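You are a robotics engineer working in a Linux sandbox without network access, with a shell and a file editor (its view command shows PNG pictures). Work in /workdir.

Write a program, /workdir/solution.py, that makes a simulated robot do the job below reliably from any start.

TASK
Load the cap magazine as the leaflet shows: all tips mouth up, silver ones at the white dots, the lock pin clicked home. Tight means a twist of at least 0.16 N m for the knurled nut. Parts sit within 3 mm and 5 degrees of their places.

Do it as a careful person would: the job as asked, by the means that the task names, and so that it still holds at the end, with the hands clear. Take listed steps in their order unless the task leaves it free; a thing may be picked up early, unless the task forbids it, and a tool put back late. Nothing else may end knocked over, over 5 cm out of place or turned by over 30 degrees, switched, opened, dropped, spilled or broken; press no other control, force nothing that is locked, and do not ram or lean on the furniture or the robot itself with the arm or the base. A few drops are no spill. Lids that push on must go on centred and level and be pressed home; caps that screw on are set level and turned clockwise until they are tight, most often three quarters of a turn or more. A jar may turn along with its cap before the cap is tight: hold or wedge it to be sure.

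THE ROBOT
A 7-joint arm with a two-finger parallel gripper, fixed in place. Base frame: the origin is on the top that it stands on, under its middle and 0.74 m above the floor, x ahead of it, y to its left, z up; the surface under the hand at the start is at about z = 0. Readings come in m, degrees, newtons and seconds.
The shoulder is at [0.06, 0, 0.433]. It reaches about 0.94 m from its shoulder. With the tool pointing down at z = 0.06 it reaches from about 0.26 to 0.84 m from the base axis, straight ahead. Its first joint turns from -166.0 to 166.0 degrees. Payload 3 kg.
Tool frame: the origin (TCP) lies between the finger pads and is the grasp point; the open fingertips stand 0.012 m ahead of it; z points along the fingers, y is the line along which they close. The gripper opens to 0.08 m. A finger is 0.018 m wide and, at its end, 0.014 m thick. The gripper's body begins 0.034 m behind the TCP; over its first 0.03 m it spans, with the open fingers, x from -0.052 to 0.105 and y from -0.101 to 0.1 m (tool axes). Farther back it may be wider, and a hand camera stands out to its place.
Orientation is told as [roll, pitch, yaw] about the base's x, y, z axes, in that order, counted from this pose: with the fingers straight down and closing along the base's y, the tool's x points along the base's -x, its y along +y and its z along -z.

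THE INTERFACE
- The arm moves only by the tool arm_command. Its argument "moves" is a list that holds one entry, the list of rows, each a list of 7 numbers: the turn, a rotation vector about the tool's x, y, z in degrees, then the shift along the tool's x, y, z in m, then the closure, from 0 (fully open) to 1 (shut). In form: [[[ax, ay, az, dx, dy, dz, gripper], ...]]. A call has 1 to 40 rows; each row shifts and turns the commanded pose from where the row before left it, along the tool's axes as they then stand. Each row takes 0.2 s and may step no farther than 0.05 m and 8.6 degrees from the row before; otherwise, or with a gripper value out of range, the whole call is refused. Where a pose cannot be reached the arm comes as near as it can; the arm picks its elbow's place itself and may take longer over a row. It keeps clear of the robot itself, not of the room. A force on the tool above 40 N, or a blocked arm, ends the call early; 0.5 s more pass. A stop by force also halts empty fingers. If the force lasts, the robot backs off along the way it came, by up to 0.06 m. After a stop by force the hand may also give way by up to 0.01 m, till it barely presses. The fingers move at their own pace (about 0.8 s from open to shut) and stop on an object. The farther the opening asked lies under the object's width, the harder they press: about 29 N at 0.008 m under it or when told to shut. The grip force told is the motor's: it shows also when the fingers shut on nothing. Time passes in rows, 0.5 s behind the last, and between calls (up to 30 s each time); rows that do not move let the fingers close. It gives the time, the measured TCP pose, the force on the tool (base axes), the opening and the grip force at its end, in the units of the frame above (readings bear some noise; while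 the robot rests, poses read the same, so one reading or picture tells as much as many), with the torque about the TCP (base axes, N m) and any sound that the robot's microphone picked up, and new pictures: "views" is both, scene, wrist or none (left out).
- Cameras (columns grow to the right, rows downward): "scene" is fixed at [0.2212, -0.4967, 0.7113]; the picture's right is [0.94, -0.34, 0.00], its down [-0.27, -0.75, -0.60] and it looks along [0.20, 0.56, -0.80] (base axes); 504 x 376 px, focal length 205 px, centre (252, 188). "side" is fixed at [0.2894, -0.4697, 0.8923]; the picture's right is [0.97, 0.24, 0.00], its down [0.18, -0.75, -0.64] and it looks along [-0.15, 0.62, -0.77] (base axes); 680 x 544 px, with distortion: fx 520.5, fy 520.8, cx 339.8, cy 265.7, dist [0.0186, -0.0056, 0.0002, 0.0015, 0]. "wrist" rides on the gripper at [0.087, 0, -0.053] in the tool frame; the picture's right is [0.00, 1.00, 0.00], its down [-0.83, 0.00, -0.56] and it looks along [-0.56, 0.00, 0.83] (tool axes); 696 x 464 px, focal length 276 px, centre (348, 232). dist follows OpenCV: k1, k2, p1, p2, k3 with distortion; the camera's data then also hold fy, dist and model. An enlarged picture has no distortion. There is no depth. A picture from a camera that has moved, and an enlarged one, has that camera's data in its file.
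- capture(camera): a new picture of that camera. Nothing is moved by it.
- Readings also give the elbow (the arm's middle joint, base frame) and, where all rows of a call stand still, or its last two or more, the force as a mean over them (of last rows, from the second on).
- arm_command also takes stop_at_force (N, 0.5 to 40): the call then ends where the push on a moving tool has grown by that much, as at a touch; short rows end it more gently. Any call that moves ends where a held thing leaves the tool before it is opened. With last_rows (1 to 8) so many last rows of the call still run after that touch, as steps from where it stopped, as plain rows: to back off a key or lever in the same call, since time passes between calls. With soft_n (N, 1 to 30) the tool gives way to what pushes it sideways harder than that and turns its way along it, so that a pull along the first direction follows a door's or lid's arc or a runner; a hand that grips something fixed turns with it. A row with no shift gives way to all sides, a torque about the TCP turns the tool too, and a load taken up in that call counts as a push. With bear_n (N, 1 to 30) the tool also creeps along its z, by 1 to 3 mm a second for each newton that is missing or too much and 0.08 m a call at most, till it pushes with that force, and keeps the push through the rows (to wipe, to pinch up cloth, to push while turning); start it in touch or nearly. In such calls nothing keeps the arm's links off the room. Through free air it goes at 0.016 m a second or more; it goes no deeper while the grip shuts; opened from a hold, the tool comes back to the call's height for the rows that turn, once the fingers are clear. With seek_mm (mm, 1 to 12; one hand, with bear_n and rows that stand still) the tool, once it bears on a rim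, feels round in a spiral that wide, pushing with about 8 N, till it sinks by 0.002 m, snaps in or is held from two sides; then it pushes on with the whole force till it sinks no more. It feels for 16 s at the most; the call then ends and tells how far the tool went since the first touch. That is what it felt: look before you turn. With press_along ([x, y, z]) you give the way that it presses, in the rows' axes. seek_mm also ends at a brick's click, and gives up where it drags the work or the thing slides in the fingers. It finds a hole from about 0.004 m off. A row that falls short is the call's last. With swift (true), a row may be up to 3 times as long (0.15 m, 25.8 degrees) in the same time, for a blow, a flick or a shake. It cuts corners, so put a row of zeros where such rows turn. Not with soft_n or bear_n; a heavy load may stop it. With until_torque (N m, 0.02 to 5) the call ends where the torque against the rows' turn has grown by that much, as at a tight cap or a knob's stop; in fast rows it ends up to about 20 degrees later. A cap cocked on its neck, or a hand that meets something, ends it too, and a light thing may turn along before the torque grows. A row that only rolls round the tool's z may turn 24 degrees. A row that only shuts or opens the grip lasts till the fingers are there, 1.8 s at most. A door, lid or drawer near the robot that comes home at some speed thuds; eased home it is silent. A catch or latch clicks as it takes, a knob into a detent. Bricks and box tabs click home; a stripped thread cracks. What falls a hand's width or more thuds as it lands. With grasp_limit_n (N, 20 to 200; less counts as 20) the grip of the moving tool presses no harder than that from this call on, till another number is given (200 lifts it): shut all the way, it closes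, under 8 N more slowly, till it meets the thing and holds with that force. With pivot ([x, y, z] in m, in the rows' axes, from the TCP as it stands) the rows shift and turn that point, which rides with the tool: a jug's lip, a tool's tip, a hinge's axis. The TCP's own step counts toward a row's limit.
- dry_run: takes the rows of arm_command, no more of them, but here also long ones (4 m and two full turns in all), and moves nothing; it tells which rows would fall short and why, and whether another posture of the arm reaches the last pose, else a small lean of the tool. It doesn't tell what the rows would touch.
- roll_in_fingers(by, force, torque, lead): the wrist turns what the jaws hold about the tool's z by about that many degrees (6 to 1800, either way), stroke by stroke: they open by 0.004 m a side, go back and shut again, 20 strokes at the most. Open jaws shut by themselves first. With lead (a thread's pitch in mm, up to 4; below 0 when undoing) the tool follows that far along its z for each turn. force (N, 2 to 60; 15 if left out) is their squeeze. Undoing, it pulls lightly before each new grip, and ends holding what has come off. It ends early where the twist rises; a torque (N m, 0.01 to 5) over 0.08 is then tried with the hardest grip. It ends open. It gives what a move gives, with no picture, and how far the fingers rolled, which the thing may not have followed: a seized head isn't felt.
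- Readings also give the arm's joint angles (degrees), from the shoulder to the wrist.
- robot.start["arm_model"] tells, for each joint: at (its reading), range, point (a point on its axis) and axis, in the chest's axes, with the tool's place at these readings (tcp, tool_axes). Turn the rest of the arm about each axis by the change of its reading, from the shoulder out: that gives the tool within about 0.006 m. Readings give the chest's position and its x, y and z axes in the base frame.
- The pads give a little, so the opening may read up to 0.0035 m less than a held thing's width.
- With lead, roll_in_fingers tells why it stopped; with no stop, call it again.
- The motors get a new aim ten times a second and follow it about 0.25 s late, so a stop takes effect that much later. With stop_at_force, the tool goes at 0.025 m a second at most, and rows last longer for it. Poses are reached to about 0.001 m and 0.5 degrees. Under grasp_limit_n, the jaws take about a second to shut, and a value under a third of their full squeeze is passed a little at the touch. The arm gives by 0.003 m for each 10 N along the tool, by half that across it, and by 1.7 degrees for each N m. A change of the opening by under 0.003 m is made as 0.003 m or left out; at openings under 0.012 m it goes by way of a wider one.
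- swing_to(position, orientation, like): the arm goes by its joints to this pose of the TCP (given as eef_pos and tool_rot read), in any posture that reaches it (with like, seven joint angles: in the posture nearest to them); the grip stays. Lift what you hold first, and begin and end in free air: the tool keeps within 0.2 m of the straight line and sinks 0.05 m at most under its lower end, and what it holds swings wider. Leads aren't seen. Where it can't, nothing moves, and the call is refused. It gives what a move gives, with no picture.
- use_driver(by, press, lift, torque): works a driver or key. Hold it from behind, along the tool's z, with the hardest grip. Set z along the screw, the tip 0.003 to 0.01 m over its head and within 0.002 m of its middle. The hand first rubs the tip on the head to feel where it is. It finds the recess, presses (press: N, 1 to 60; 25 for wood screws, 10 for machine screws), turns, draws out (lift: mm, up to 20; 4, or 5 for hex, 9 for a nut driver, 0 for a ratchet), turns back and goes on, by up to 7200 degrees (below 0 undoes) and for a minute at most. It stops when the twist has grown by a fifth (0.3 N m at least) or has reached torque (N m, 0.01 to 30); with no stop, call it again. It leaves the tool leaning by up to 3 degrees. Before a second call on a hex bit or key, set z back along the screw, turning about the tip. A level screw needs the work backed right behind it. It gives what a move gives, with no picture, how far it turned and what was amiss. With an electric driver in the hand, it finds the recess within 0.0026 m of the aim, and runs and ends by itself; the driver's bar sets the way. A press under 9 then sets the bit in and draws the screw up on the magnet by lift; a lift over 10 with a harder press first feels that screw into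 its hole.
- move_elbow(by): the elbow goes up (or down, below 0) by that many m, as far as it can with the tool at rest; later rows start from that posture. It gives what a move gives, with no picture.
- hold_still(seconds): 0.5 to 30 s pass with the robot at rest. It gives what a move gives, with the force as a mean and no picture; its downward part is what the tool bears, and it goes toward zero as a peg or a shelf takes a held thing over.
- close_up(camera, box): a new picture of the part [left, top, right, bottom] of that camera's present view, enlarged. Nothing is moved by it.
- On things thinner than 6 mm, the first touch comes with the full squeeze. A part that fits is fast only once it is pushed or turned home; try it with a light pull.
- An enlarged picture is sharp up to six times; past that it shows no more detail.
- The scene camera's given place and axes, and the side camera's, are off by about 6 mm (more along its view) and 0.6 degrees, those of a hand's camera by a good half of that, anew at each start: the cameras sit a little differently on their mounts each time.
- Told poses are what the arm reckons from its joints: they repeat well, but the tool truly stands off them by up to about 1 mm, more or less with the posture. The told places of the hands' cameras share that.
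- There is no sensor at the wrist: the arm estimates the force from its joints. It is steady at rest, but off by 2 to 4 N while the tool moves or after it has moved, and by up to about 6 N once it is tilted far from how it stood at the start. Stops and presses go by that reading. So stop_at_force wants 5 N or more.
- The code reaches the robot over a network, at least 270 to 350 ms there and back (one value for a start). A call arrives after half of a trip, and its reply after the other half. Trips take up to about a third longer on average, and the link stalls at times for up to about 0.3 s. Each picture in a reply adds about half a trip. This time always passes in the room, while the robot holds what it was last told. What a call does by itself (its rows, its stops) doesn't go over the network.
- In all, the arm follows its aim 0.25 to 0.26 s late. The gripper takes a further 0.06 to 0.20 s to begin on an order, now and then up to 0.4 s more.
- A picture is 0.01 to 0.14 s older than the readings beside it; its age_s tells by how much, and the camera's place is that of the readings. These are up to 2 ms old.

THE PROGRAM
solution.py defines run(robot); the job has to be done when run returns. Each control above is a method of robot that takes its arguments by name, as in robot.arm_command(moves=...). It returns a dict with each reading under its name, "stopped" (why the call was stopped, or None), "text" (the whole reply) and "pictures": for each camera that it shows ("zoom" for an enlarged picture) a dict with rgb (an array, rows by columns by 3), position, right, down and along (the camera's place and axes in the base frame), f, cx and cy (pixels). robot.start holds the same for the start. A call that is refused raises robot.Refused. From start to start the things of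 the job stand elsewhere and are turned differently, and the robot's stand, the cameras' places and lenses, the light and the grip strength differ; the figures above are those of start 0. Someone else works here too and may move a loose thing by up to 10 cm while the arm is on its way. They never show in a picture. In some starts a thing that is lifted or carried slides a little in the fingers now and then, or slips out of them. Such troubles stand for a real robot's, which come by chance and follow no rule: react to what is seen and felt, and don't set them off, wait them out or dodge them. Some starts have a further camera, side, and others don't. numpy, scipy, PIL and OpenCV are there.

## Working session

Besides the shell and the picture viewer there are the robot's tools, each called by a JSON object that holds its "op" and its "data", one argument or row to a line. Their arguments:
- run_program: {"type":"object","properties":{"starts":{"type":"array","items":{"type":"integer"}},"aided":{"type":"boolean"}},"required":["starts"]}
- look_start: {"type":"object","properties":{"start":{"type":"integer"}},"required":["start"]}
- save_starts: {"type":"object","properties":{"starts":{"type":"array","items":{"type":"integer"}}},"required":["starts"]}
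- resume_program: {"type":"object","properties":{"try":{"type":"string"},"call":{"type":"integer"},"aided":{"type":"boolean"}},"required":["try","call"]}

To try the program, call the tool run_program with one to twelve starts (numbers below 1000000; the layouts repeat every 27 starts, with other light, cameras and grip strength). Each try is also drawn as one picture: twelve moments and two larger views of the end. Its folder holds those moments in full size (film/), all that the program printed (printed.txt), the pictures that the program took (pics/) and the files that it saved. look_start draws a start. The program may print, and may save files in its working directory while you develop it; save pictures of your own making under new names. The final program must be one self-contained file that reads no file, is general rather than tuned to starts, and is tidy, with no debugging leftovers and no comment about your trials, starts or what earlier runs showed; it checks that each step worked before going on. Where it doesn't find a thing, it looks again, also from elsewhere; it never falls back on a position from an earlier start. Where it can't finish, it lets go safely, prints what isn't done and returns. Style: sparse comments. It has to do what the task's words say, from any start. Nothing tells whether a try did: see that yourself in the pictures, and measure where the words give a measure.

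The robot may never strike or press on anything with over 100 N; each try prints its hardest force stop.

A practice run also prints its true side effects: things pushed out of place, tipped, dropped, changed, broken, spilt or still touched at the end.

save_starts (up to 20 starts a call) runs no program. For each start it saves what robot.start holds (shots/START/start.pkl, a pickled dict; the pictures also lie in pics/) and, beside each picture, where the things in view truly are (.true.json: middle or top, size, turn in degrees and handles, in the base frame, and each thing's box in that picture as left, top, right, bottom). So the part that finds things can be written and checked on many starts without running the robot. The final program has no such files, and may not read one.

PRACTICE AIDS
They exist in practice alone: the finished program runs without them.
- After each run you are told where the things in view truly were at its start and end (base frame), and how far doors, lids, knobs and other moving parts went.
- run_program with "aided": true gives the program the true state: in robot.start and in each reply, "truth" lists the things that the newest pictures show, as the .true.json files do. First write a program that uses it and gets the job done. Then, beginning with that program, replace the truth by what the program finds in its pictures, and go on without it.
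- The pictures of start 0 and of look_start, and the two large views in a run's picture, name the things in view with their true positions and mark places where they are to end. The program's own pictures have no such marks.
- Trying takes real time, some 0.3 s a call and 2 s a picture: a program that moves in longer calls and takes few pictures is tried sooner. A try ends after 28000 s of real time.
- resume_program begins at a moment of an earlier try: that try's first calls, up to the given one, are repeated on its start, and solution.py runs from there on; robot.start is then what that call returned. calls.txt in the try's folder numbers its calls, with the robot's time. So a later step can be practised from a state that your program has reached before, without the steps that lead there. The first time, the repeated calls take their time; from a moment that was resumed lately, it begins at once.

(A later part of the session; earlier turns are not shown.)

```bash
cd /workdir && cat src/g_sight.py
```

```text
# ---------------------------------------------------------------- finding things

SURE = 0.48
OFFSET_SPREAD = np.array([0.004, 0.004, 0.006, 0.006, 0.006, 0.006])
LEAFLET_FACE = np.array([[0.21, 0, 0], [0, 0.1565, 0.265]])
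ALL_WAYS = np.vstack([turn(2, np.linspace(0, 360, round(1 + 19 * np.sin(np.radians(pitch))), endpoint=False)) @ turn(1, pitch)
                      for pitch in range(0, 181, 18)])


def end_on(held):
    """1 if the camera looks along a held thing's axis, 0 if it looks across it."""
    return abs(unit(PAD - CAMERA_AT) @ held.R[:, 2])


class Sight:
    def __init__(self, arm, room):
        self.arm, self.room, self.camera = arm, room, Camera(arm.robot.start['pictures']['wrist'])

    def picture(self, p=None, radius=None):
        """A new picture, enlarged to that radius round p if one is given."""
        arm, camera = self.arm, self.camera
        if p is None:
            return Picture(arm.robot.capture(camera='wrist')['pictures']['wrist'], camera, arm.gap)
        d = ((p - arm.p) @ arm.R - camera.at) @ camera.axes - camera.offset[:3]
        focal = camera.f / max(d[2], 0.02)
        half = camera.size / 2 * np.clip(2 * radius * focal / camera.size[1], 1 / 6, 1)
        middle = np.clip(d[:2] * focal + camera.size / 2, half, camera.size - half)
        box = [int(round(x)) for x in (*middle - half, *middle + half)]
        return Picture(arm.robot.close_up(camera='wrist', box=box)['pictures']['zoom'], camera, arm.gap)

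    def fit(self, picture, kind, around, reach, axes=UPRIGHT, height=0.0, play=180):
        """The best pose near a place, with the origin at that height and these axes turned about the vertical: (quality, thing)."""
        step = np.clip(max(kind.radius / 12, reach / 12), 0.001, 0.004)
        period = kind.period if abs(axes[2, 2]) > 0.99 else 360
        span, pace = min(period / 2, play), min(np.degrees(1.4 * step / kind.extent), 8)
        turns = turn(2, np.arange(-(span // pace), span // pace + 1) * pace) @ axes
        centres = grid(at_height(around, height + (axes @ kind.middle)[2]), reach, step)
        _, p, R = match(picture, kind.shape, centres, turns, step, kind.middle)
        freedom = PLANAR if period else SLIDING
        _, p, R = refine([picture], kind.shape, p, R, freedom, (1.3 * step, 0.7 * step))
        if kind is WHEEL and span > 18:
            _, p, R = match(picture, kind.shape, p[None], R @ turn(2, POCKETS - 18), 0.001)
        quality, p, R = refine([picture], kind.shape, p, R, freedom, (0.001, 0.0007))
        return quality, Thing(kind, p, R)

    def tint(self, picture, thing):
        """Its middling brightness, its warmth where it is warmest and its middling greenness."""
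        mask = np.zeros(picture.rgb.shape[:2], np.uint8)
        body = thing.solids[0].corners
        picture.paint(mask, 0.8 * body + 0.2 * body.mean(0), 1)
        shown = mask * picture.clear > 0
        return np.diag(np.percentile(picture.colours[shown], (50, 75, 50), 0)) if shown.any() else np.full(3, np.nan)

    def metal(self, picture, tip):
        """Silver looks warmer near the drum, whose orange it mirrors."""
        limit = np.interp(apart(tip.p, self.room.drum.p), (0.06, 0.13), (1.1, 0.78))
        return COPPER if self.tint(picture, tip)[1] > limit else SILVER

    def named(self, picture, thing):
        """Whether its colour suits its kind; a tip gets the kind of its metal."""
        bright, warm, green = self.tint(picture, thing)
        if thing.kind.shape is TIP:
            thing.kind = self.metal(picture, thing)
            return green > -0.35 if thing.kind is COPPER else bright > -0.9
        if thing.kind is PIN:
            return warm > 0.75 and green < -0.3
        return warm < 0.75 and (bright > -0.4 if thing.kind is COVER else bright < 0)

    def find_drum(self, picture):
        cell = 0.003
        g = np.arange(-0.6, 0.6, cell)
        places = at_height(picture.eye, 0.032) + np.stack([*np.meshgrid(g, g), np.zeros((len(g), len(g)))], -1)
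        warm = picture.sample((picture.colours[..., 1] > 0.75).astype(np.float32), picture.project(places))
        r = length(np.stack(np.meshgrid(*[np.arange(-32, 33) * cell] * 2), -1))
        inside, outside = r < 0.064, (r > 0.08) & (r < 0.096)
        score = cv2.filter2D(warm, -1, inside / inside.sum() - outside / outside.sum())
        for _ in range(3):
            spot = places.reshape(-1, 3)[score.argmax()]
            quality, drum = self.fit(self.picture(spot, 0.14), DRUM, spot, 0.018)
            if quality > 0.42:
                return drum
            score[apart(places, spot) < 0.06] = -1
        return None

    def find_wall(self, picture):
        """The wall stands along the table's edge behind the drum."""
        normals = heading(self.room.drum.yaw + 90 + np.arange(-15, 15.1, 0.5))
        depth = picture.ground(picture.table.astype(float), 0.0) @ normals.T
        edge = np.percentile(depth, 99.5, 0)
        inside = ((picture.table > 4) & (picture.table < picture.size - 4)).all(1)
        k = ((abs(depth[inside] - edge) < 0.005).sum(0) - 2 * abs(np.arange(len(normals)) - 30)).argmax()
        return slab(1, 2, 0, 2, (edge[k] + 1, 0)).placed(0 * UP, turn(2, bearing(normals[k])))

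    def find_leaflet(self, picture):
        """The pose at which its face covers paper, and has the table round it: (score, thing)."""
        bright, warm, _ = np.moveaxis(picture.colours, 2, 0)
        paper = np.where((bright > 0) & (warm > 0.3), 1.0, np.where(picture.odd, -0.2, -1.0))
        rim = [(x, 0) for x in np.linspace(-1, 1, 15)] + [(x, y) for x in (-1, 1) for y in np.linspace(0.05, 1, 10)]
        inward = np.array([(-x * (abs(x) == 1) / 0.21, (y == 0) / 0.308) for x, y in rim])
        drum = self.room.drum
        best = (-1, drum.p + 0.2 * drum.R[:, 1], drum.yaw)
        for reach, step, span, pace in ((0.4, 0.012, 48, 4), (0.018, 0.003, 5, 1)):
            field = cv2.GaussianBlur((paper * picture.clear).astype(np.float32), (0, 0), 0.4 * step * picture.scale(drum.p))
            places, found = grid(best[1], reach, step), []
            for yaw in best[2] + np.arange(-span, span + 1, pace):
                inner, outer = (picture.sample(field, picture.project(
                    places[:, None] + (rim + side * (0.003 + 0.7 * step) * inward) @ LEAFLET_FACE @ turn(2, yaw).T)) for side in (1, -1))
                score = np.minimum(inner, -outer).clip(0).mean(1) + 0.3 * inner.mean(1)
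                found.append((score.max(), places[score.argmax()], yaw))
            best = max(found, key=lambda f: f[0])
        return best[0], Thing(LEAFLET, best[1], turn(2, best[2]))

    def calibrate(self, views):
        """Fits the camera's offset and the drum's pose to views (picture, tool p, tool R); gives how many served."""
        drum, camera = self.room.drum, self.camera
        camera.at = np.mean([(picture.told_at - p) @ R for picture, p, R in views], 0)
        camera.axes = Rotation.from_matrix([R.T @ picture.told_axes for picture, _, R in views]).mean().as_matrix()
        marks = np.vstack([0.066 * heading(np.arange(0, 360, 60)) + 0.032 * UP, [POST_AT, 0, 0.05]])

        def misses(x):
            camera.offset = x[:6] * OFFSET_SPREAD
            drum.p, drum.R = start + x[6:8] @ (0.03 * np.eye(3)[:2]), turn(2, yaw + 4 * x[8])
            return np.concatenate([(picture.project(drum.p + marks @ drum.R.T) - uv).ravel() / picture.scale(drum.p) / spread
                                   for picture, uv, spread in sightings] + [x])

        start, yaw, x = drum.p, drum.yaw, np.zeros(9)
        for search in (0.02, 0.004):
            sightings = []
            for picture, _, _ in views:
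                p, R = max((match(picture, DRUM.shape, grid(drum.p + dz * UP, search, 0.002), [drum.R], 0.002)
                            for dz in np.linspace(-0.6, 0.6, 7) * search), key=lambda found: found[0])[1:]
                quality, p, R = refine([picture], DRUM.shape, p, R, ANY_WAY, (0.004, 0.003, 0.002, 0.001, 0.0007))
                if quality > 0.5:
                    sightings.append((picture, picture.project(p + marks @ R.T), 0.0004 + 0.002 * length(picture.eye - p)))
            x = least_squares(misses, x, loss='soft_l1', f_scale=2).x
            misses(x)
        return len(sightings)

    def scan(self):
        """Adds the things on the table that are in view and not yet known."""
        picture, room = self.picture(), self.room
        unknown = cv2.fillConvexPoly(np.zeros_like(picture.odd), cv2.convexHull(picture.table), 1) & (picture.clear > 0)
        unknown = cv2.erode(unknown, np.ones((7, 7), np.uint8)) & picture.odd
        for outline in cv2.findContours(unknown, cv2.RETR_LIST, cv2.CHAIN_APPROX_SIMPLE)[0]:
            if cv2.contourArea(outline) < np.pi * (0.013 * picture.f / picture.eye[2]) ** 2:
                cv2.drawContours(unknown, [outline], 0, 1, -1)

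        def explain(solids, margin):
            mask = np.zeros_like(unknown)
            for s in solids:
                picture.paint(mask, s.corners, 1)
            unknown[cv2.dilate(mask, cv2.getStructuringElement(cv2.MORPH_ELLIPSE, (2 * margin + 1,) * 2)) > 0] = 0

        explain(STAND + [s for t in room.fixed for s in t.solids], 4)
        explain([s for t in room.loose if t.kind is not CLUTTER for s in t.solids], 3)
        cell = 0.0015
        g = np.arange(-0.45, 0.45, cell)
        places = at_height(picture.eye, 0.012) + np.stack([*np.meshgrid(g, g), np.zeros((len(g), len(g)))], -1)
        pixels = picture.project(places)
        near = (apart(places, picture.eye) < 0.9 * picture.eye[2]) & (apart(places, SHOULDER) < 0.95)
        for block in room.all(LONG_BLOCK, SQUARE_BLOCK):
            self.scan_block(block)
        for _ in range(45):
            depth = cv2.distanceTransform(picture.sample(unknown, pixels) * near, cv2.DIST_L2, 5) * cell
            spot, radius = places.reshape(-1, 3)[depth.argmax()], depth.max()
            if radius < 0.0035:
                break
            thing = self.identify(spot, radius)
            if thing:
                self.add(thing)
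                explain(thing.solids + (self.scan_block(thing) if thing.kind.name in HOLES else []), 3)
            elif 0.006 < radius < 0.03 and clearance(spot[None, None], room.solids(), beneath=False)[0] > 0.015:
                room.loose.append(Thing(CLUTTER, at_height(spot, 0), UPRIGHT))
            explain([column(0.8 * radius if thing else 1.3 * radius, 0.011, 0.013, spot)], 1)

    def knows(self, thing):
        marks = np.array([thing.kind.middle, MOUTH_AT * UP])
        return any(length(place_points(marks, t.p, t.R) - place_points(marks, thing.p, thing.R)).min() < 0.012
                   for t in self.room.loose + self.room.fixed if t.kind.shape is thing.kind.shape)

    def add(self, thing):
        """Enters a thing unless it is known already; what was only roughly known there gives way to it."""
        room, leaflet = self.room, self.room.seated(LEAFLET)
        if self.knows(thing):
            return
        room.loose = [t for t in room.loose if t.kind is not CLUTTER or apart(t.p, thing.middle) > thing.kind.extent + 0.012]
        room.loose.append(thing)
        if leaflet:
            x, y, _ = (thing.middle - leaflet.p) @ leaflet.R
            if abs(x) < 0.2 and abs(y) < 0.011:
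                leaflet.p = leaflet.p + (y + 0.011) * leaflet.R[:, 1]

    def identify(self, spot, radius):
        """The thing on the table that makes a patch of that radius, or None."""
        picture = self.picture(spot, 1.8 * radius + 0.025)
        kinds = [k for k in (WHEEL, SILVER, COVER, NUT, PIN, *BLOCKS)
                 if (0.012 if k is COVER else 0.4 * k.radius) < radius < 1.6 * k.radius + 0.005
                 and (k.shape is TIP or not any(t.kind is k for t in self.room.loose + self.room.fixed))]
        found = []
        for kind in kinds:
            reach = 0.012 + 0.4 * abs(kind.radius - radius) + 0.02 * (kind is LONG_BLOCK)
            for rest in kind.rests:
                quality, thing = self.fit(picture, kind, spot, reach, *rest)
                if quality > SURE and self.named(picture, thing):
                    found.append((quality + 2 * min(kind.extent, 0.07) + 0.1 * (rest is kind.rests[0]), thing))
        return max(found, key=lambda f: f[0])[1] if found else None

    def locate(self, pictures, kind, around, reach):
        """A thing that may lie any way and on anything, from pictures taken from several sides; None if there is none."""
        room = self.room
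        solids = [s for t in room.fixed + room.loose if t.kind not in (CLUTTER, LEAFLET) for s in t.solids
                  if s.distance(at_height(around, s.high[2])[None])[0] < reach]
        top = max([0] + [s.high[2] for s in solids])
        step, turns = 0.002, ALL_WAYS
        if kind.period:
            _, level = max((self.fit(pictures[0], kind, around, reach, UPRIGHT, z) for z in np.arange(0, top + 0.02, 0.012)),
                           key=lambda f: f[0])
            step, turns, solids = 0.003, np.vstack([leans(7, 14, 21) @ turn(2, yaw) @ level.R for yaw in (-3, 0, 3)]), []
            around, reach = level.middle, 0.015
        places = np.vstack([grid(at_height(around, z), reach, step) for z in np.arange(0.004, top + 0.028, step)])
        places = places[clearance(places[:, None], solids) > 0.002]
        scores, axes = match_in_space(pictures, kind, places, turns, step)
        found = []
        for _ in range(4):
            k = scores.argmax()
            for start in axes[k] @ turn(1, [0] if kind.period else [0, 180]):
                _, p, R = refine(pictures, kind.shape, places[k] - start @ kind.middle, start, ANY_WAY, (1.6 * step, step, 0.0015, 0.001))
                quality = np.mean([refine([picture], kind.shape, p, R, SLIDING, (0.001, 0.0007))[0] for picture in pictures])
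                thing, lowest = Thing(kind, p, R), p[2] + (kind.corners @ R[2]).min()
                fresh = not self.knows(thing) and sum(length(thing.middle - at) < 0.006 for at in room.unconfirmed) < 2
                if quality > 0.55 and lowest > -0.004 and fresh and self.named(pictures[0], thing):
                    found.append((quality, thing))
            scores[length(places - places[k]) < 0.007] = -1
        return self.rested(pictures[0], max(found, key=lambda f: f[0])[1]) if found else None

    def rested(self, picture, thing):
        """The thing measured anew as lying flat on the top under it, if it nearly does."""
        floor, axis = self.room.floor(thing.middle, thing.middle[2] + 0.001), thing.R[:, 2]
        for axes, height in thing.kind.rests:
            flat = swivel(axis, UP if axes is UPRIGHT else axis * [1, 1, 0])
            if rotation_between(flat, UPRIGHT) < (2.5 if thing.kind.period else 7) and abs(thing.p[2] - floor - height) < 0.004:
                return self.fit(picture, thing.kind, thing.middle, 0.004, flat @ thing.R, floor + height, 4)[1]
        return thing

    def scan_block(self, block):
        """Adds the tips that stand in a block and gives their solids."""
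        if apart(block.p, self.arm.p + self.arm.R @ CAMERA_AT) > 0.3:
            return []
        picture, solids = self.picture(block.middle, 0.075), []
        for hole in HOLES[block.kind.name]:
            tip = self.tip_at(picture, block.p + block.R @ np.array([*hole, 4]) / 1000)
            if tip:
                self.add(tip)
                solids += tip.solids
        return solids

    def tip_at(self, picture, p):
        """The tip that stands in a dark hole at p, if there is one; its rim is brighter than what lies round it."""
        quality, tip = self.fit(picture, SUNK_TIP, p, 0.003, UPRIGHT, p[2])
        circles = tip.p + MOUTH_AT * UP + np.multiply.outer([0.007, 0.0095], heading(np.arange(0, 360, 10)))
        rim, around = np.median(picture.sample(picture.colours, picture.project(circles)), 1)
        if quality > SURE and rim[0] > around[0] - 0.2 and rim[1] < 2:
            return Thing(self.metal(picture, tip), tip.p, tip.R)
        return None

    def confirm(self, thing):
        """The thing as it is seen from close by, or None if it is not about there."""
        picture = self.picture(thing.middle, thing.kind.extent + 0.016)
        quality, seen = self.fit(picture, thing.kind, thing.middle, 0.009, thing.R, thing.p[2], 12)
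        return seen if quality > SURE and self.named(picture, seen) and seen.kind is thing.kind else None

    def seated(self, goal):
        """The thing that is seen at its goal in the magazine, or None."""
        if goal.kind is NUT:
            return None if self.nut_height(goal.p) is None else goal
        picture = self.picture(goal.middle, goal.kind.extent + 0.016)
        if goal.kind.shape is TIP:
            return self.tip_at(picture, goal.p)
        kind = SUNK_PIN if goal.kind is PIN else goal.kind
        _, seen = self.fit(picture, kind, goal.middle, 0.004, goal.R, goal.p[2], 12)
        quality, p, _ = refine([picture], kind.shape, seen.p, seen.R, LEVEL if kind.period else SHIFTING, (0.0015, 0.001, 0.0007))
        return Thing(goal.kind, at_height(seen.p, goal.p[2]), seen.R) if quality > 0.55 and length(p - goal.p) < 0.004 else None

    def nut_height(self, seat):
        """How far the nut stands above its seat on the stud, or None if it is not there."""
        picture = self.picture(seat + 0.014 * UP, 0.04)
        _, p, R = match(picture, NUT.shape, seat + np.outer(np.arange(-0.003, 0.014, 0.0005), UP), [UPRIGHT], 0.001)
        quality, p, R = refine([picture], NUT.shape, p, R, SHIFTING * [0.1, 0.1, 1, 0, 0, 0], (0.0015, 0.001, 0.0007))
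        there = p[2] > seat[2] - 0.008 and quality > (0.35 if self.named(picture, Thing(NUT, p, R)) else 0.55)
        return p[2] - seat[2] if there else None

    def drift(self, thing):
        """How far a part of the magazine appears from its place in this posture; notes how it has turned in its play."""
        kind = thing.kind
        picture = self.picture(thing.middle, kind.extent + 0.01)
        _, seen = self.fit(picture, kind, thing.middle, 0.004, self.room.drum.R, thing.p[2], 0 if kind is DRUM else 12)
        quality, p, R = refine([picture], kind.shape, seen.p, seen.R, LEVEL, (0.002, 0.0015, 0.001, 0.0007))
        if quality < SURE or apart(p, thing.p) > 0.003 or length(p - thing.p) > 0.006:
            return 0 * UP
        if kind is not DRUM:
            thing.R = R
        return np.clip(p - thing.p, -0.0015, 0.0015)

    def hold(self, held):
        """How a thing sits in the fingers now (in the tool's axes), or None if it can't be made out."""
        kind, arm = held.kind, self.arm
        picture = self.picture(arm.p + arm.R @ held.middle, 1.3 * kind.extent + 0.012)
        expected = held.moved(picture.tool_p, picture.tool_R)
        x, y, z = picture.tool_R.T
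        ray = picture.tool_R @ unit(PAD - CAMERA_AT)
        freedom = ANY_WAY if kind.period else np.array([[*0.002 * z, 0, 0, 0], [*0.00015 * ray, 0, 0, 0], [*0.0003 * y, 0, 0, 0],
                                                        [0, 0, 0, *0.03 * y]])
        pivot = (PAD - held.p) @ held.R
        pitches = np.arange(-10, 11) * 1.5 if kind.period else np.arange(-10, 11) * 4 if end_on(held) < 0.9 else [0]
        turns = [spin(np.radians(pitch) * y) @ expected.R @ turn(2, yaw)
                 for pitch in pitches for yaw in ((-6, -3, 0, 3, 6) if kind.period else (0,))]
        places = grid(picture.tool_p + picture.tool_R @ PAD, 0.011, 0.001, np.array([x * bool(kind.period), z]))
        found = []
        for bonus, (p, R) in ((0.04, (expected.p, expected.R)), (0, match(picture, kind.shape, places, turns, 0.0012, pivot)[1:])):
            quality, p, R = refine([picture], kind.shape, p, R, freedom, (0.002, 0.0012, 0.0008, 0.0006))
            found.append((quality + bonus, Thing(kind, p, R)))
        quality, seen = max(found, key=lambda f: f[0])
        return seen.seen_from(picture.tool_p, picture.tool_R) if quality > 0.4 else None
```

```bash
cd /workdir && cat src/a_geometry.py src/b_robot.py src/c_arm.py
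```

```text
"""Loads the cap magazine: wheel, silver tips, copper tips, cover, nut, lock pin."""
import contextlib
import heapq
import itertools
import re
from functools import cached_property

import cv2
import numpy as np
from scipy.optimize import least_squares
from scipy.spatial.transform import Rotation

UP = np.array([0.0, 0.0, 1.0])
DOWNWARD = np.diag([-1.0, 1.0, -1.0])


class Trouble(Exception):
    """A step did not work out."""


class Unavailable(Trouble):
    """No part of the kind that is needed is known where the hand can get it."""


class Again(Trouble):
    """A step has to be planned anew; nothing has been lost from sight."""


class OutOfReach(Again):
    """The arm can't take a pose."""


# ---------------------------------------------------------------- geometry

def turn(axis, degrees):
    a = np.radians(np.asarray(degrees, float))
    i, j = (axis + 1) % 3, (axis + 2) % 3
    M = np.zeros(a.shape + (3, 3))
    M[..., axis, axis] = 1
    M[..., i, i] = M[..., j, j] = np.cos(a)
    M[..., j, i] = np.sin(a)
    M[..., i, j] = -np.sin(a)
    return M


def spin(vector):
    return Rotation.from_rotvec(vector).as_matrix()


def attitude(yaw, tilt=0.0):
    """Tool axes; a positive tilt lifts the camera's side."""
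    return turn(2, yaw) @ turn(1, tilt) @ DOWNWARD


def heading(degrees):
    a = np.radians(degrees)
    return np.stack([np.cos(a), np.sin(a), 0 * a], -1)


def bearing(v):
    return np.degrees(np.arctan2(v[..., 1], v[..., 0]))


def wrap(degrees, period=360):
    return (degrees + period / 2) % period - period / 2


def length(v):
    return np.linalg.norm(v, axis=-1)


def unit(v):
    return v / np.maximum(length(v), 1e-12)[..., None]


def apart(a, b):
    return length(np.asarray(a)[..., :2] - np.asarray(b)[..., :2])


def at_height(p, z):
    return np.array([p[0], p[1], z])


def angle_between(a, b):
    return np.degrees(np.arccos(np.clip((unit(a) * unit(b)).sum(-1), -1, 1)))


def rotation_between(A, B):
    return np.degrees(np.arccos(np.clip(((A * B).sum((-1, -2)) - 1) / 2, -1, 1)))


def swivel(a, b):
    """The least rotation that takes direction a to direction b."""
    return spin(unit(np.cross(a, b)) * np.radians(angle_between(a, b)))


def leans(*angles):
    """No turn, and leans by these angles to eight sides."""
    return spin([0 * UP] + [np.radians(a) * h for a in angles for h in heading(np.arange(0, 360, 45))])


class Solid:
    """A convex obstacle, given by its outward planes and its corners."""

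    def __init__(self, normals, corners):
        self.normals, self.corners = unit(np.array(normals, np.float32)), np.array(corners, float)
        self.offsets = (self.normals @ self.corners.T).max(1).astype(np.float32)
        self.low, self.high = self.corners.min(0), self.corners.max(0)

    def distance(self, P):
        return (self.normals @ P.T - self.offsets[:, None]).max(0)

    def placed(self, p, R):
        return Solid(self.normals @ R.T, p + self.corners @ R.T)


def prism(outline, normals, bottom, top):
    return Solid([*normals, UP, -UP], [at_height(c, z) for c in outline for z in (bottom, top)])


def column(r, bottom, top, at=(0, 0)):
    around = heading(np.arange(0, 360, 22.5))
    return prism(at_height(at, 0) + r * around, around, bottom, top)


def slab(x, y, bottom, top, at=(0, 0)):
    outline = [(at[0] + i * x, at[1] + j * y) for i in (-1, 1) for j in (-1, 1)]
    return prism(outline, heading(np.arange(0, 360, 90.0)), bottom, top)


def clearance(P, solids, radii=0.0, cap=0.04, beneath=True):
    """The least distance of each of n sets of points or balls (n x k x 3) from the solids, or from those not beneath it."""
    out, Q = np.full(len(P), cap), np.ascontiguousarray(np.moveaxis(P, 2, 0), np.float32)
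    low, high = Q.min(2) - cap - np.max(radii), Q.max(2) + cap + np.max(radii)
    if not beneath:
        low[2] += cap - 0.0005
    bounds = np.reshape([(s.low, s.high) for s in solids], (-1, 2, 3, 1))
    near = ((low < bounds[:, 1]) & (high > bounds[:, 0])).all(1)
    for k in np.nonzero(near.any(1))[0]:
        d = solids[k].distance(Q[:, near[k]].reshape(3, -1).T).reshape(-1, P.shape[1]) - radii
        out[near[k]] = np.minimum(out[near[k]], d.min(1))
    return out


# ---------------------------------------------------------------- the robot's shape and kinematics

SHOULDER = np.array([0.06, 0.0, 0.433])
UPPER_ARM, FOREARM = np.array([0.0825, 0, 0.316]), np.array([-0.0825, 0, 0.384])
WRIST_TO_TOOL = np.array([-0.088, 0, 0.207])
LIMITS = np.array([[-164, 164], [-99, 99], [-164, 164], [6, 174], [-164, 164], [-33, 179], [-209, 119]], float)
FULL_GAP = 0.08
PAD = np.array([0, 0, 0.0036])
CAMERA_AT = np.array([0.0868, 0, -0.0534])
CAMERA_AXES = np.array([[0, -0.8268, -0.5625], [1, 0, 0], [0, -0.5625, 0.8268]])

# Balls (x, y, z, r in mm) on each link, from the shoulder to the hand.
LINK_BALLS = [np.array(balls) / 1000 for balls in (
    [(0, -75, 0, 58), (0, -35, -60, 60)],
    [(0, 75, 0, 58), (0, 35, 60, 60), (0, 0, 120, 58), (0, 0, 180, 58)],
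    [(-82, 0, -80, 60), (-40, 35, -35, 58), (0, 60, 0, 55)],
    [(0, -60, 0, 55), (-40, -35, 40, 58), (-82, 0, 90, 58)],
    [(0, 0, -230, 58), (0, 40, -180, 50), (0, 80, -130, 34), (0, 90, -80, 36), (0, 80, -5, 53), (0, 30, 0, 50)],
    [(0, -5, 0, 50), (-45, 0, 0, 50), (-88, 0, -35, 50), (-88, 0, 15, 48)],
    [(0, 0, -135, 48), (0, -70, -125, 28), (0, 78, -108, 26), (0, -75, -68, 36), (0, 75, -68, 36),
     (93, 0, -65, 26), (-40, 0, -64, 26)])]
BALL_RADII = np.concatenate([b[:, 3] for b in LINK_BALLS])
BALL_LINK = np.concatenate([[i] * len(b) for i, b in enumerate(LINK_BALLS)])
BALL_PAIRS = np.nonzero((BALL_LINK[None] - BALL_LINK[:, None] >= 3)
                        | ((BALL_LINK[None] == 6) & (BALL_LINK[:, None] == 4)))
OUTER_BALLS = (BALL_LINK >= 2) & (np.arange(len(BALL_LINK)) < len(BALL_LINK) - 4)
STAND = [slab(0.175, 0.175, 0.068, 0.101, (-0.028, 0.044)), column(0.112, 0, 0.07), column(0.076, 0.1, 0.24, SHOULDER),
         slab(0.092, 0.085, 0.1, 0.24, (-0.005, 0)), column(0.06, 0.24, 0.49, SHOULDER), column(0.04, 0.1, 1.5, (-0.17, 0.175))]
TABLE = slab(2, 2, -0.1, 0)
LEVERS = np.array([0.6, 0.65, 0.5, 0.5, 0.25, 0.25, 0.12]) * np.pi / 180


def shell(lo, hi, step):
    """Points on the faces of a box given in mm."""
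    axes = [np.linspace(a, b, int(np.ceil((b - a) / step)) + 1) for a, b in zip(lo, hi)]
    P = np.stack(np.meshgrid(*axes), -1).reshape(-1, 3)
    return P[((P == lo) | (P == hi)).any(1)] / 1000


FINGER = np.vstack([shell((-9, 0, -5), (9, 14, 9.5), 7.5), shell((-6.5, 0, 12), (6.5, 14, 12.3), 14),
                    shell((-10, 11, -15), (10, 20, -14), 10), shell((-11, 12, -34), (11, 26, -22), 14)])
FINGER_OUTLINES = [shell((-10, -0.5, -6), (10, 15, 13), 30),
                   np.vstack([shell((-10, 3, -6), (10, 15, -5), 30), shell((-12, 10, -36), (12, 27, -20), 30)])]
CAMERA_BODY = shell((-17, -14, -26), (17, 14, 1), 14) @ CAMERA_AXES.T + CAMERA_AT
HAND = np.vstack([shell((-20, -101, -42), (20, 101, -34), 11), shell((-24, -101, -106), (24, 101, -56), 26),
                  shell((-53, -18, -84), (-30, 18, -45), 13), shell((30, -8, -92), (75, 8, -68), 16), CAMERA_BODY])


def finger_points(gap):
    finger = FINGER + [0, gap / 2, 0]
    return np.vstack([finger, finger * [1, -1, 1]])


def place_points(points, p, R):
    return p[..., None, :] + points @ np.swapaxes(R, -1, -2)


def chain(q):
    """The place and axes of each link for joint readings q."""
    R1 = turn(2, q[..., 0])
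    R2 = R1 @ turn(1, q[..., 1])
    R3 = R2 @ turn(2, q[..., 2])
    R4 = R3 @ turn(1, q[..., 3])
    R5 = R4 @ turn(2, q[..., 4])
    R6 = R5 @ turn(1, q[..., 5])
    elbow = SHOULDER + R3 @ UPPER_ARM
    wrist = elbow + R4 @ FOREARM
    shoulder = np.broadcast_to(SHOULDER, elbow.shape)
    return [(shoulder, R1), (shoulder, R2), (elbow, R3), (elbow, R4), (wrist, R5), (wrist, R6),
            (wrist + R6 @ WRIST_TO_TOOL, R6 @ turn(2, q[..., 6]))]


def postures(p, R, q7=np.arange(-203.0, 116.0, 3.0)):
    """The elbow-up postures that put the tool at this pose, one for each feasible last-joint angle."""
    R6 = R @ turn(2, -q7)
    d = p - R6 @ WRIST_TO_TOOL - SHOULDER
    a, b = length(UPPER_ARM), length(FOREARM)
    found = []
    with np.errstate(invalid='ignore'):
        q4 = np.degrees(np.arccos((length(d) ** 2 - a * a - b * b) / (2 * a * b))) + angle_between(UPPER_ARM, FOREARM)
        v4 = turn(1, -q4) @ UPPER_ARM + FOREARM
        v6 = np.einsum('nij,ni->nj', R6, d)
        roll = np.degrees(np.arcsin(-v6[:, 1] / v4[:, 0]))
        for q5 in (roll, wrap(180 - roll)):
            q6 = wrap(np.degrees(np.arctan2(v4[:, 0] * np.cos(np.radians(q5)), v4[:, 2])
                                 - np.arctan2(v6[:, 0], v6[:, 2])))
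            R3 = R6 @ turn(1, -q6) @ turn(2, -q5) @ turn(1, -q4)
            for s in (1, -1):
                found.append(np.stack([bearing(s * R3[:, :, 2]), s * np.degrees(np.arccos(R3[:, 2, 2])),
                                       bearing(s * R3[:, 2] * [-1, 1, 0]), q4, q5, q6, q7], 1))
    q = np.vstack(found)
    return q[(joint_room(q) > 2) & (abs(q[:, 2]) < 110) & (q[:, 3] > 30)]


def joint_room(q):
    return np.minimum(q - LIMITS[:, 0], LIMITS[:, 1] - q).min(-1)


def arm_clearance(q, solids):
    """How far each posture keeps from the arm itself and from the solids."""
    balls = np.concatenate([place_points(b[:, :3], *link) for b, link in zip(LINK_BALLS, chain(q))], 1)
    i, j = BALL_PAIRS
    own = (length(balls[:, i] - balls[:, j]) - BALL_RADII[i] - BALL_RADII[j]).min(1)
    return own, clearance(balls[:, OUTER_BALLS], solids, BALL_RADII[OUTER_BALLS])


def best_posture(p, R, solids, near, keep=0.07):
    """The easiest clear posture for a tool pose and its cost, or (None, inf)."""
    q = postures(p, R)
    if not len(q):
        return None, np.inf
    own, room = arm_clearance(q, solids)
    room = np.minimum(own + 0.005, room)
    cost = (0.12 * abs(q[:, 2]) + 0.06 * abs(q[:, 4]) + keep * length(q - near)
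            + 1.5 * np.maximum(18 - joint_room(q), 0) + 0.8 * np.maximum(55 - q[:, 3], 0) + 600 * (0.04 - room))
    cost[room < 0.004] = np.inf
    k = cost.argmin()
    return (q[k], cost[k]) if np.isfinite(cost[k]) else (None, np.inf)


def route(start, goal, points, solids, rng):
    """Postures from start to goal, joined by straight joint moves that keep the arm and the tool's points clear."""
    def state(q):
        p, R = chain(q)[-1]
        own, room = arm_clearance(q, solids)
        return p, own, np.minimum(room, clearance(place_points(points, p, R), solids))

    ends, own_at_ends, room_at_ends = state(np.array([start, goal]))

    def clear(q):
        p, own, room = state(q)
        need = (room_at_ends - 0.002 + 0.15 * length(p[:, None] - ends)).min(1)
        return (room > np.minimum(need, 0.02)) & (own > min(0, own_at_ends.min()) - 0.001)

    def passable(a, b):
        q = np.linspace(a, b, int(abs(b - a) @ LEVERS / 0.012) + 3)[1:-1]
        return clear(q[len(q) % 5 // 2::5]).all() and clear(q).all()

    if passable(start, goal):
        return [goal]
    vias = [best_posture(p + h * UP, R, solids, q, 0.5)[0]
            for q in (start, goal) for p, R in [chain(q)[-1]] for h in (0.04, 0.1, 0.18, 0.3)]
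    scattered = (start + rng.uniform(-0.1, 1.1, (400, 1)) * (goal - start) + [0, -8, 0, -12, 0, 0, 0]
                 + rng.normal(size=(400, 7)) * rng.uniform(0.2, 1, (400, 1)) * [25, 20, 20, 25, 30, 25, 40])
    vias = np.vstack([q for q in vias if q is not None] + [scattered[joint_room(scattered) > 3]])
    nodes = np.vstack([start, goal, vias[clear(vias)][:90]])
    cost = length((nodes[:, None] - nodes) * LEVERS) + 0.15
    queue, came_from = [(0, 0, 0, 0)], {}
    for _ in range(2500):
        if not queue:
            break
        _, spent, node, parent = heapq.heappop(queue)
        if node in came_from or (node and not passable(nodes[parent], nodes[node])):
            continue
        came_from[node] = parent
        if node == 1:
            way = [1]
            while came_from[way[-1]]:
                way.append(came_from[way[-1]])
            return list(nodes[way[::-1]])
        for k in range(1, len(nodes)):
            if k not in came_from:
                heapq.heappush(queue, (spent + cost[node, k] + 1.3 * cost[k, 1] * (k != 1), spent + cost[node, k], k, node))
    raise OutOfReach('no clear way for the arm')


# ---------------------------------------------------------------- moving

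THREAD_PITCH = 1.25
TIGHT = 0.24


class Arm:
    """Keeps the readings and the commanded pose (aim, axes), from which all rows are counted."""

    def __init__(self, robot):
        self.robot = robot
        self.take(robot.start)
        self.aim, self.axes = self.p, self.R
        self.closure = float(np.clip(1 - self.gap / FULL_GAP, 0, 1))

    def take(self, reply):
        self.p = np.array(reply['eef_pos'], float)
        self.R = Rotation.from_euler('xyz', reply['tool_rot'], degrees=True).as_matrix() @ DOWNWARD
        self.q = np.array(reply['joint angles'], float)
        self.gap, self.twist = reply['finger_gap'], reply['wrist_torque'][2]
        self.stopped = reply['stopped']
        self.text = reply['text']

    def rows(self, way, step):
        poses, rows = [(self.aim, self.axes)], []
        for goal, axes in way:
            p, R = poses[-1]
            vector = Rotation.from_matrix(R.T @ axes).as_rotvec()
            n = int(max(1, np.ceil(length(goal - p) / step), np.ceil(np.degrees(length(vector)) / 6)))
            for i in range(1, n + 1):
                shift = poses[-1][1].T @ (goal - p) / n
                rows.append([*np.degrees(vector / n).tolist(), *shift.tolist(), self.closure])
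                poses.append((p + (goal - p) * i / n, R @ spin(vector * i / n)))
        return poses, rows

    def follow(self, way, step=0.012, **options):
        """Straight moves through poses; False if the arm was stopped."""
        poses, rows = self.rows(way, step)
        for first in range(0, len(rows), 40):
            self.take(self.robot.arm_command(moves=[rows[first:first + 40]], **options))
            if self.stopped:
                row = re.search(r'row (\d+)', self.stopped)
                k = min(first + (int(row[1]) if row else 1), len(rows))
                (start, _), (end, self.axes) = poses[k - 1], poses[k]
                self.aim = start + unit(end - start) * ((self.p - start) @ unit(end - start))
                if 'measured' in self.stopped or length(self.aim - self.p) > 0.003 or rotation_between(self.axes, self.R) > 1.5:
                    self.aim, self.axes = self.p, self.R
                return False
        self.aim, self.axes = poses[-1]
        return True

    def move(self, p, R=None, step=0.012, **options):
        return self.follow([(p, self.axes if R is None else R)], step, **options)

    def feel(self, p, force=7):
        """Moves on to p, slowly at the last, until it touches something; True if it got there."""
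        for _ in range(4):
            before, way = self.p, p - self.aim
            stops = [(p - left * unit(way), self.axes) for left in (0.004, 0.003, 0.002, 0.001) if left < length(way)]
            if self.follow([*stops, (p, self.axes)], 0.004, stop_at_force=force):
                return length(self.p - p) < 0.008
            if length(self.p - before) < 0.001:
                break
        return False

    def seek(self, force, width):
        """Bears down and feels round for a hole."""
        self.take(self.robot.arm_command(moves=[[[0] * 6 + [self.closure]] * 3], bear_n=force, seek_mm=width,
                                         press_along=(self.R.T @ -UP).tolist()))
        self.aim, self.axes = self.p, self.R

    def roll(self, degrees):
        """Turns what is between the fingers along a thread, stroke by stroke; True if it ran against the twist."""
        self.take(self.robot.roll_in_fingers(by=degrees, force=20, torque=0.32, lead=np.copysign(THREAD_PITCH, degrees).item()))
        self.aim, self.axes, self.closure = self.p, self.R, float(np.clip(1 - self.gap / FULL_GAP, 0, 1))
        return 'torque asked' in self.text

    def holds_twist(self):
        """Turns the grip clockwise by steps. The twist is read as what opening takes away, which leaves out the joints' friction."""
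        gap = self.gap
        if self.q[6] > 50:
            self.move(self.aim, self.axes @ turn(2, -65))
        for _ in range(7):
            self.set_gap(0)
            self.move(self.aim, self.axes @ turn(2, 8))
            self.rest()
            loaded = self.twist
            self.set_gap(gap)
            self.rest()
            if loaded - self.twist > TIGHT:
                return True
        return False

    def reaches(self, way):
        return 'would fall short' not in self.robot.dry_run(moves=[self.rows(way, 0.02)[1]])['text']

    def settle(self, p, R):
        """Takes out the small errors that friction leaves."""
        self.move(p, R)
        for _ in range(3):
            self.rest()
            if apart(p, self.p) < 0.0003 and rotation_between(R, self.R) < 0.4:
                break
            self.move(self.aim + p - self.p, R @ self.R.T @ self.axes)

    def swing(self, q, splits=2):
        """A straight joint move, in parts if it is long or refused."""
        start = self.q
        if abs(q - start).max() < 100:
            p, R = chain(q)[-1]
            angles = Rotation.from_matrix(R @ DOWNWARD).as_euler('xyz', degrees=True)
            try:
                self.take(self.robot.swing_to(position=p.tolist(), orientation=angles.tolist(), like=q.tolist()))
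                self.aim, self.axes = (self.p, self.R) if self.stopped else (p, R)
                return not self.stopped
            except self.robot.Refused:
                if not splits:
                    return self.follow(list(zip(*chain(np.linspace(start, q, 7)[1:])[-1])), 0.03) and length(self.p - p) < 0.01
                splits -= 1
        return self.swing((start + q) / 2, splits) and self.swing(q, splits)

    def set_gap(self, gap):
        closure = float(np.clip(1 - gap / FULL_GAP, 0, 1))
        if closure != self.closure:
            self.closure = closure
            if not self.move(self.aim):
                self.move(self.aim)

    def rest(self):
        self.take(self.robot.hold_still(seconds=0.5))
```

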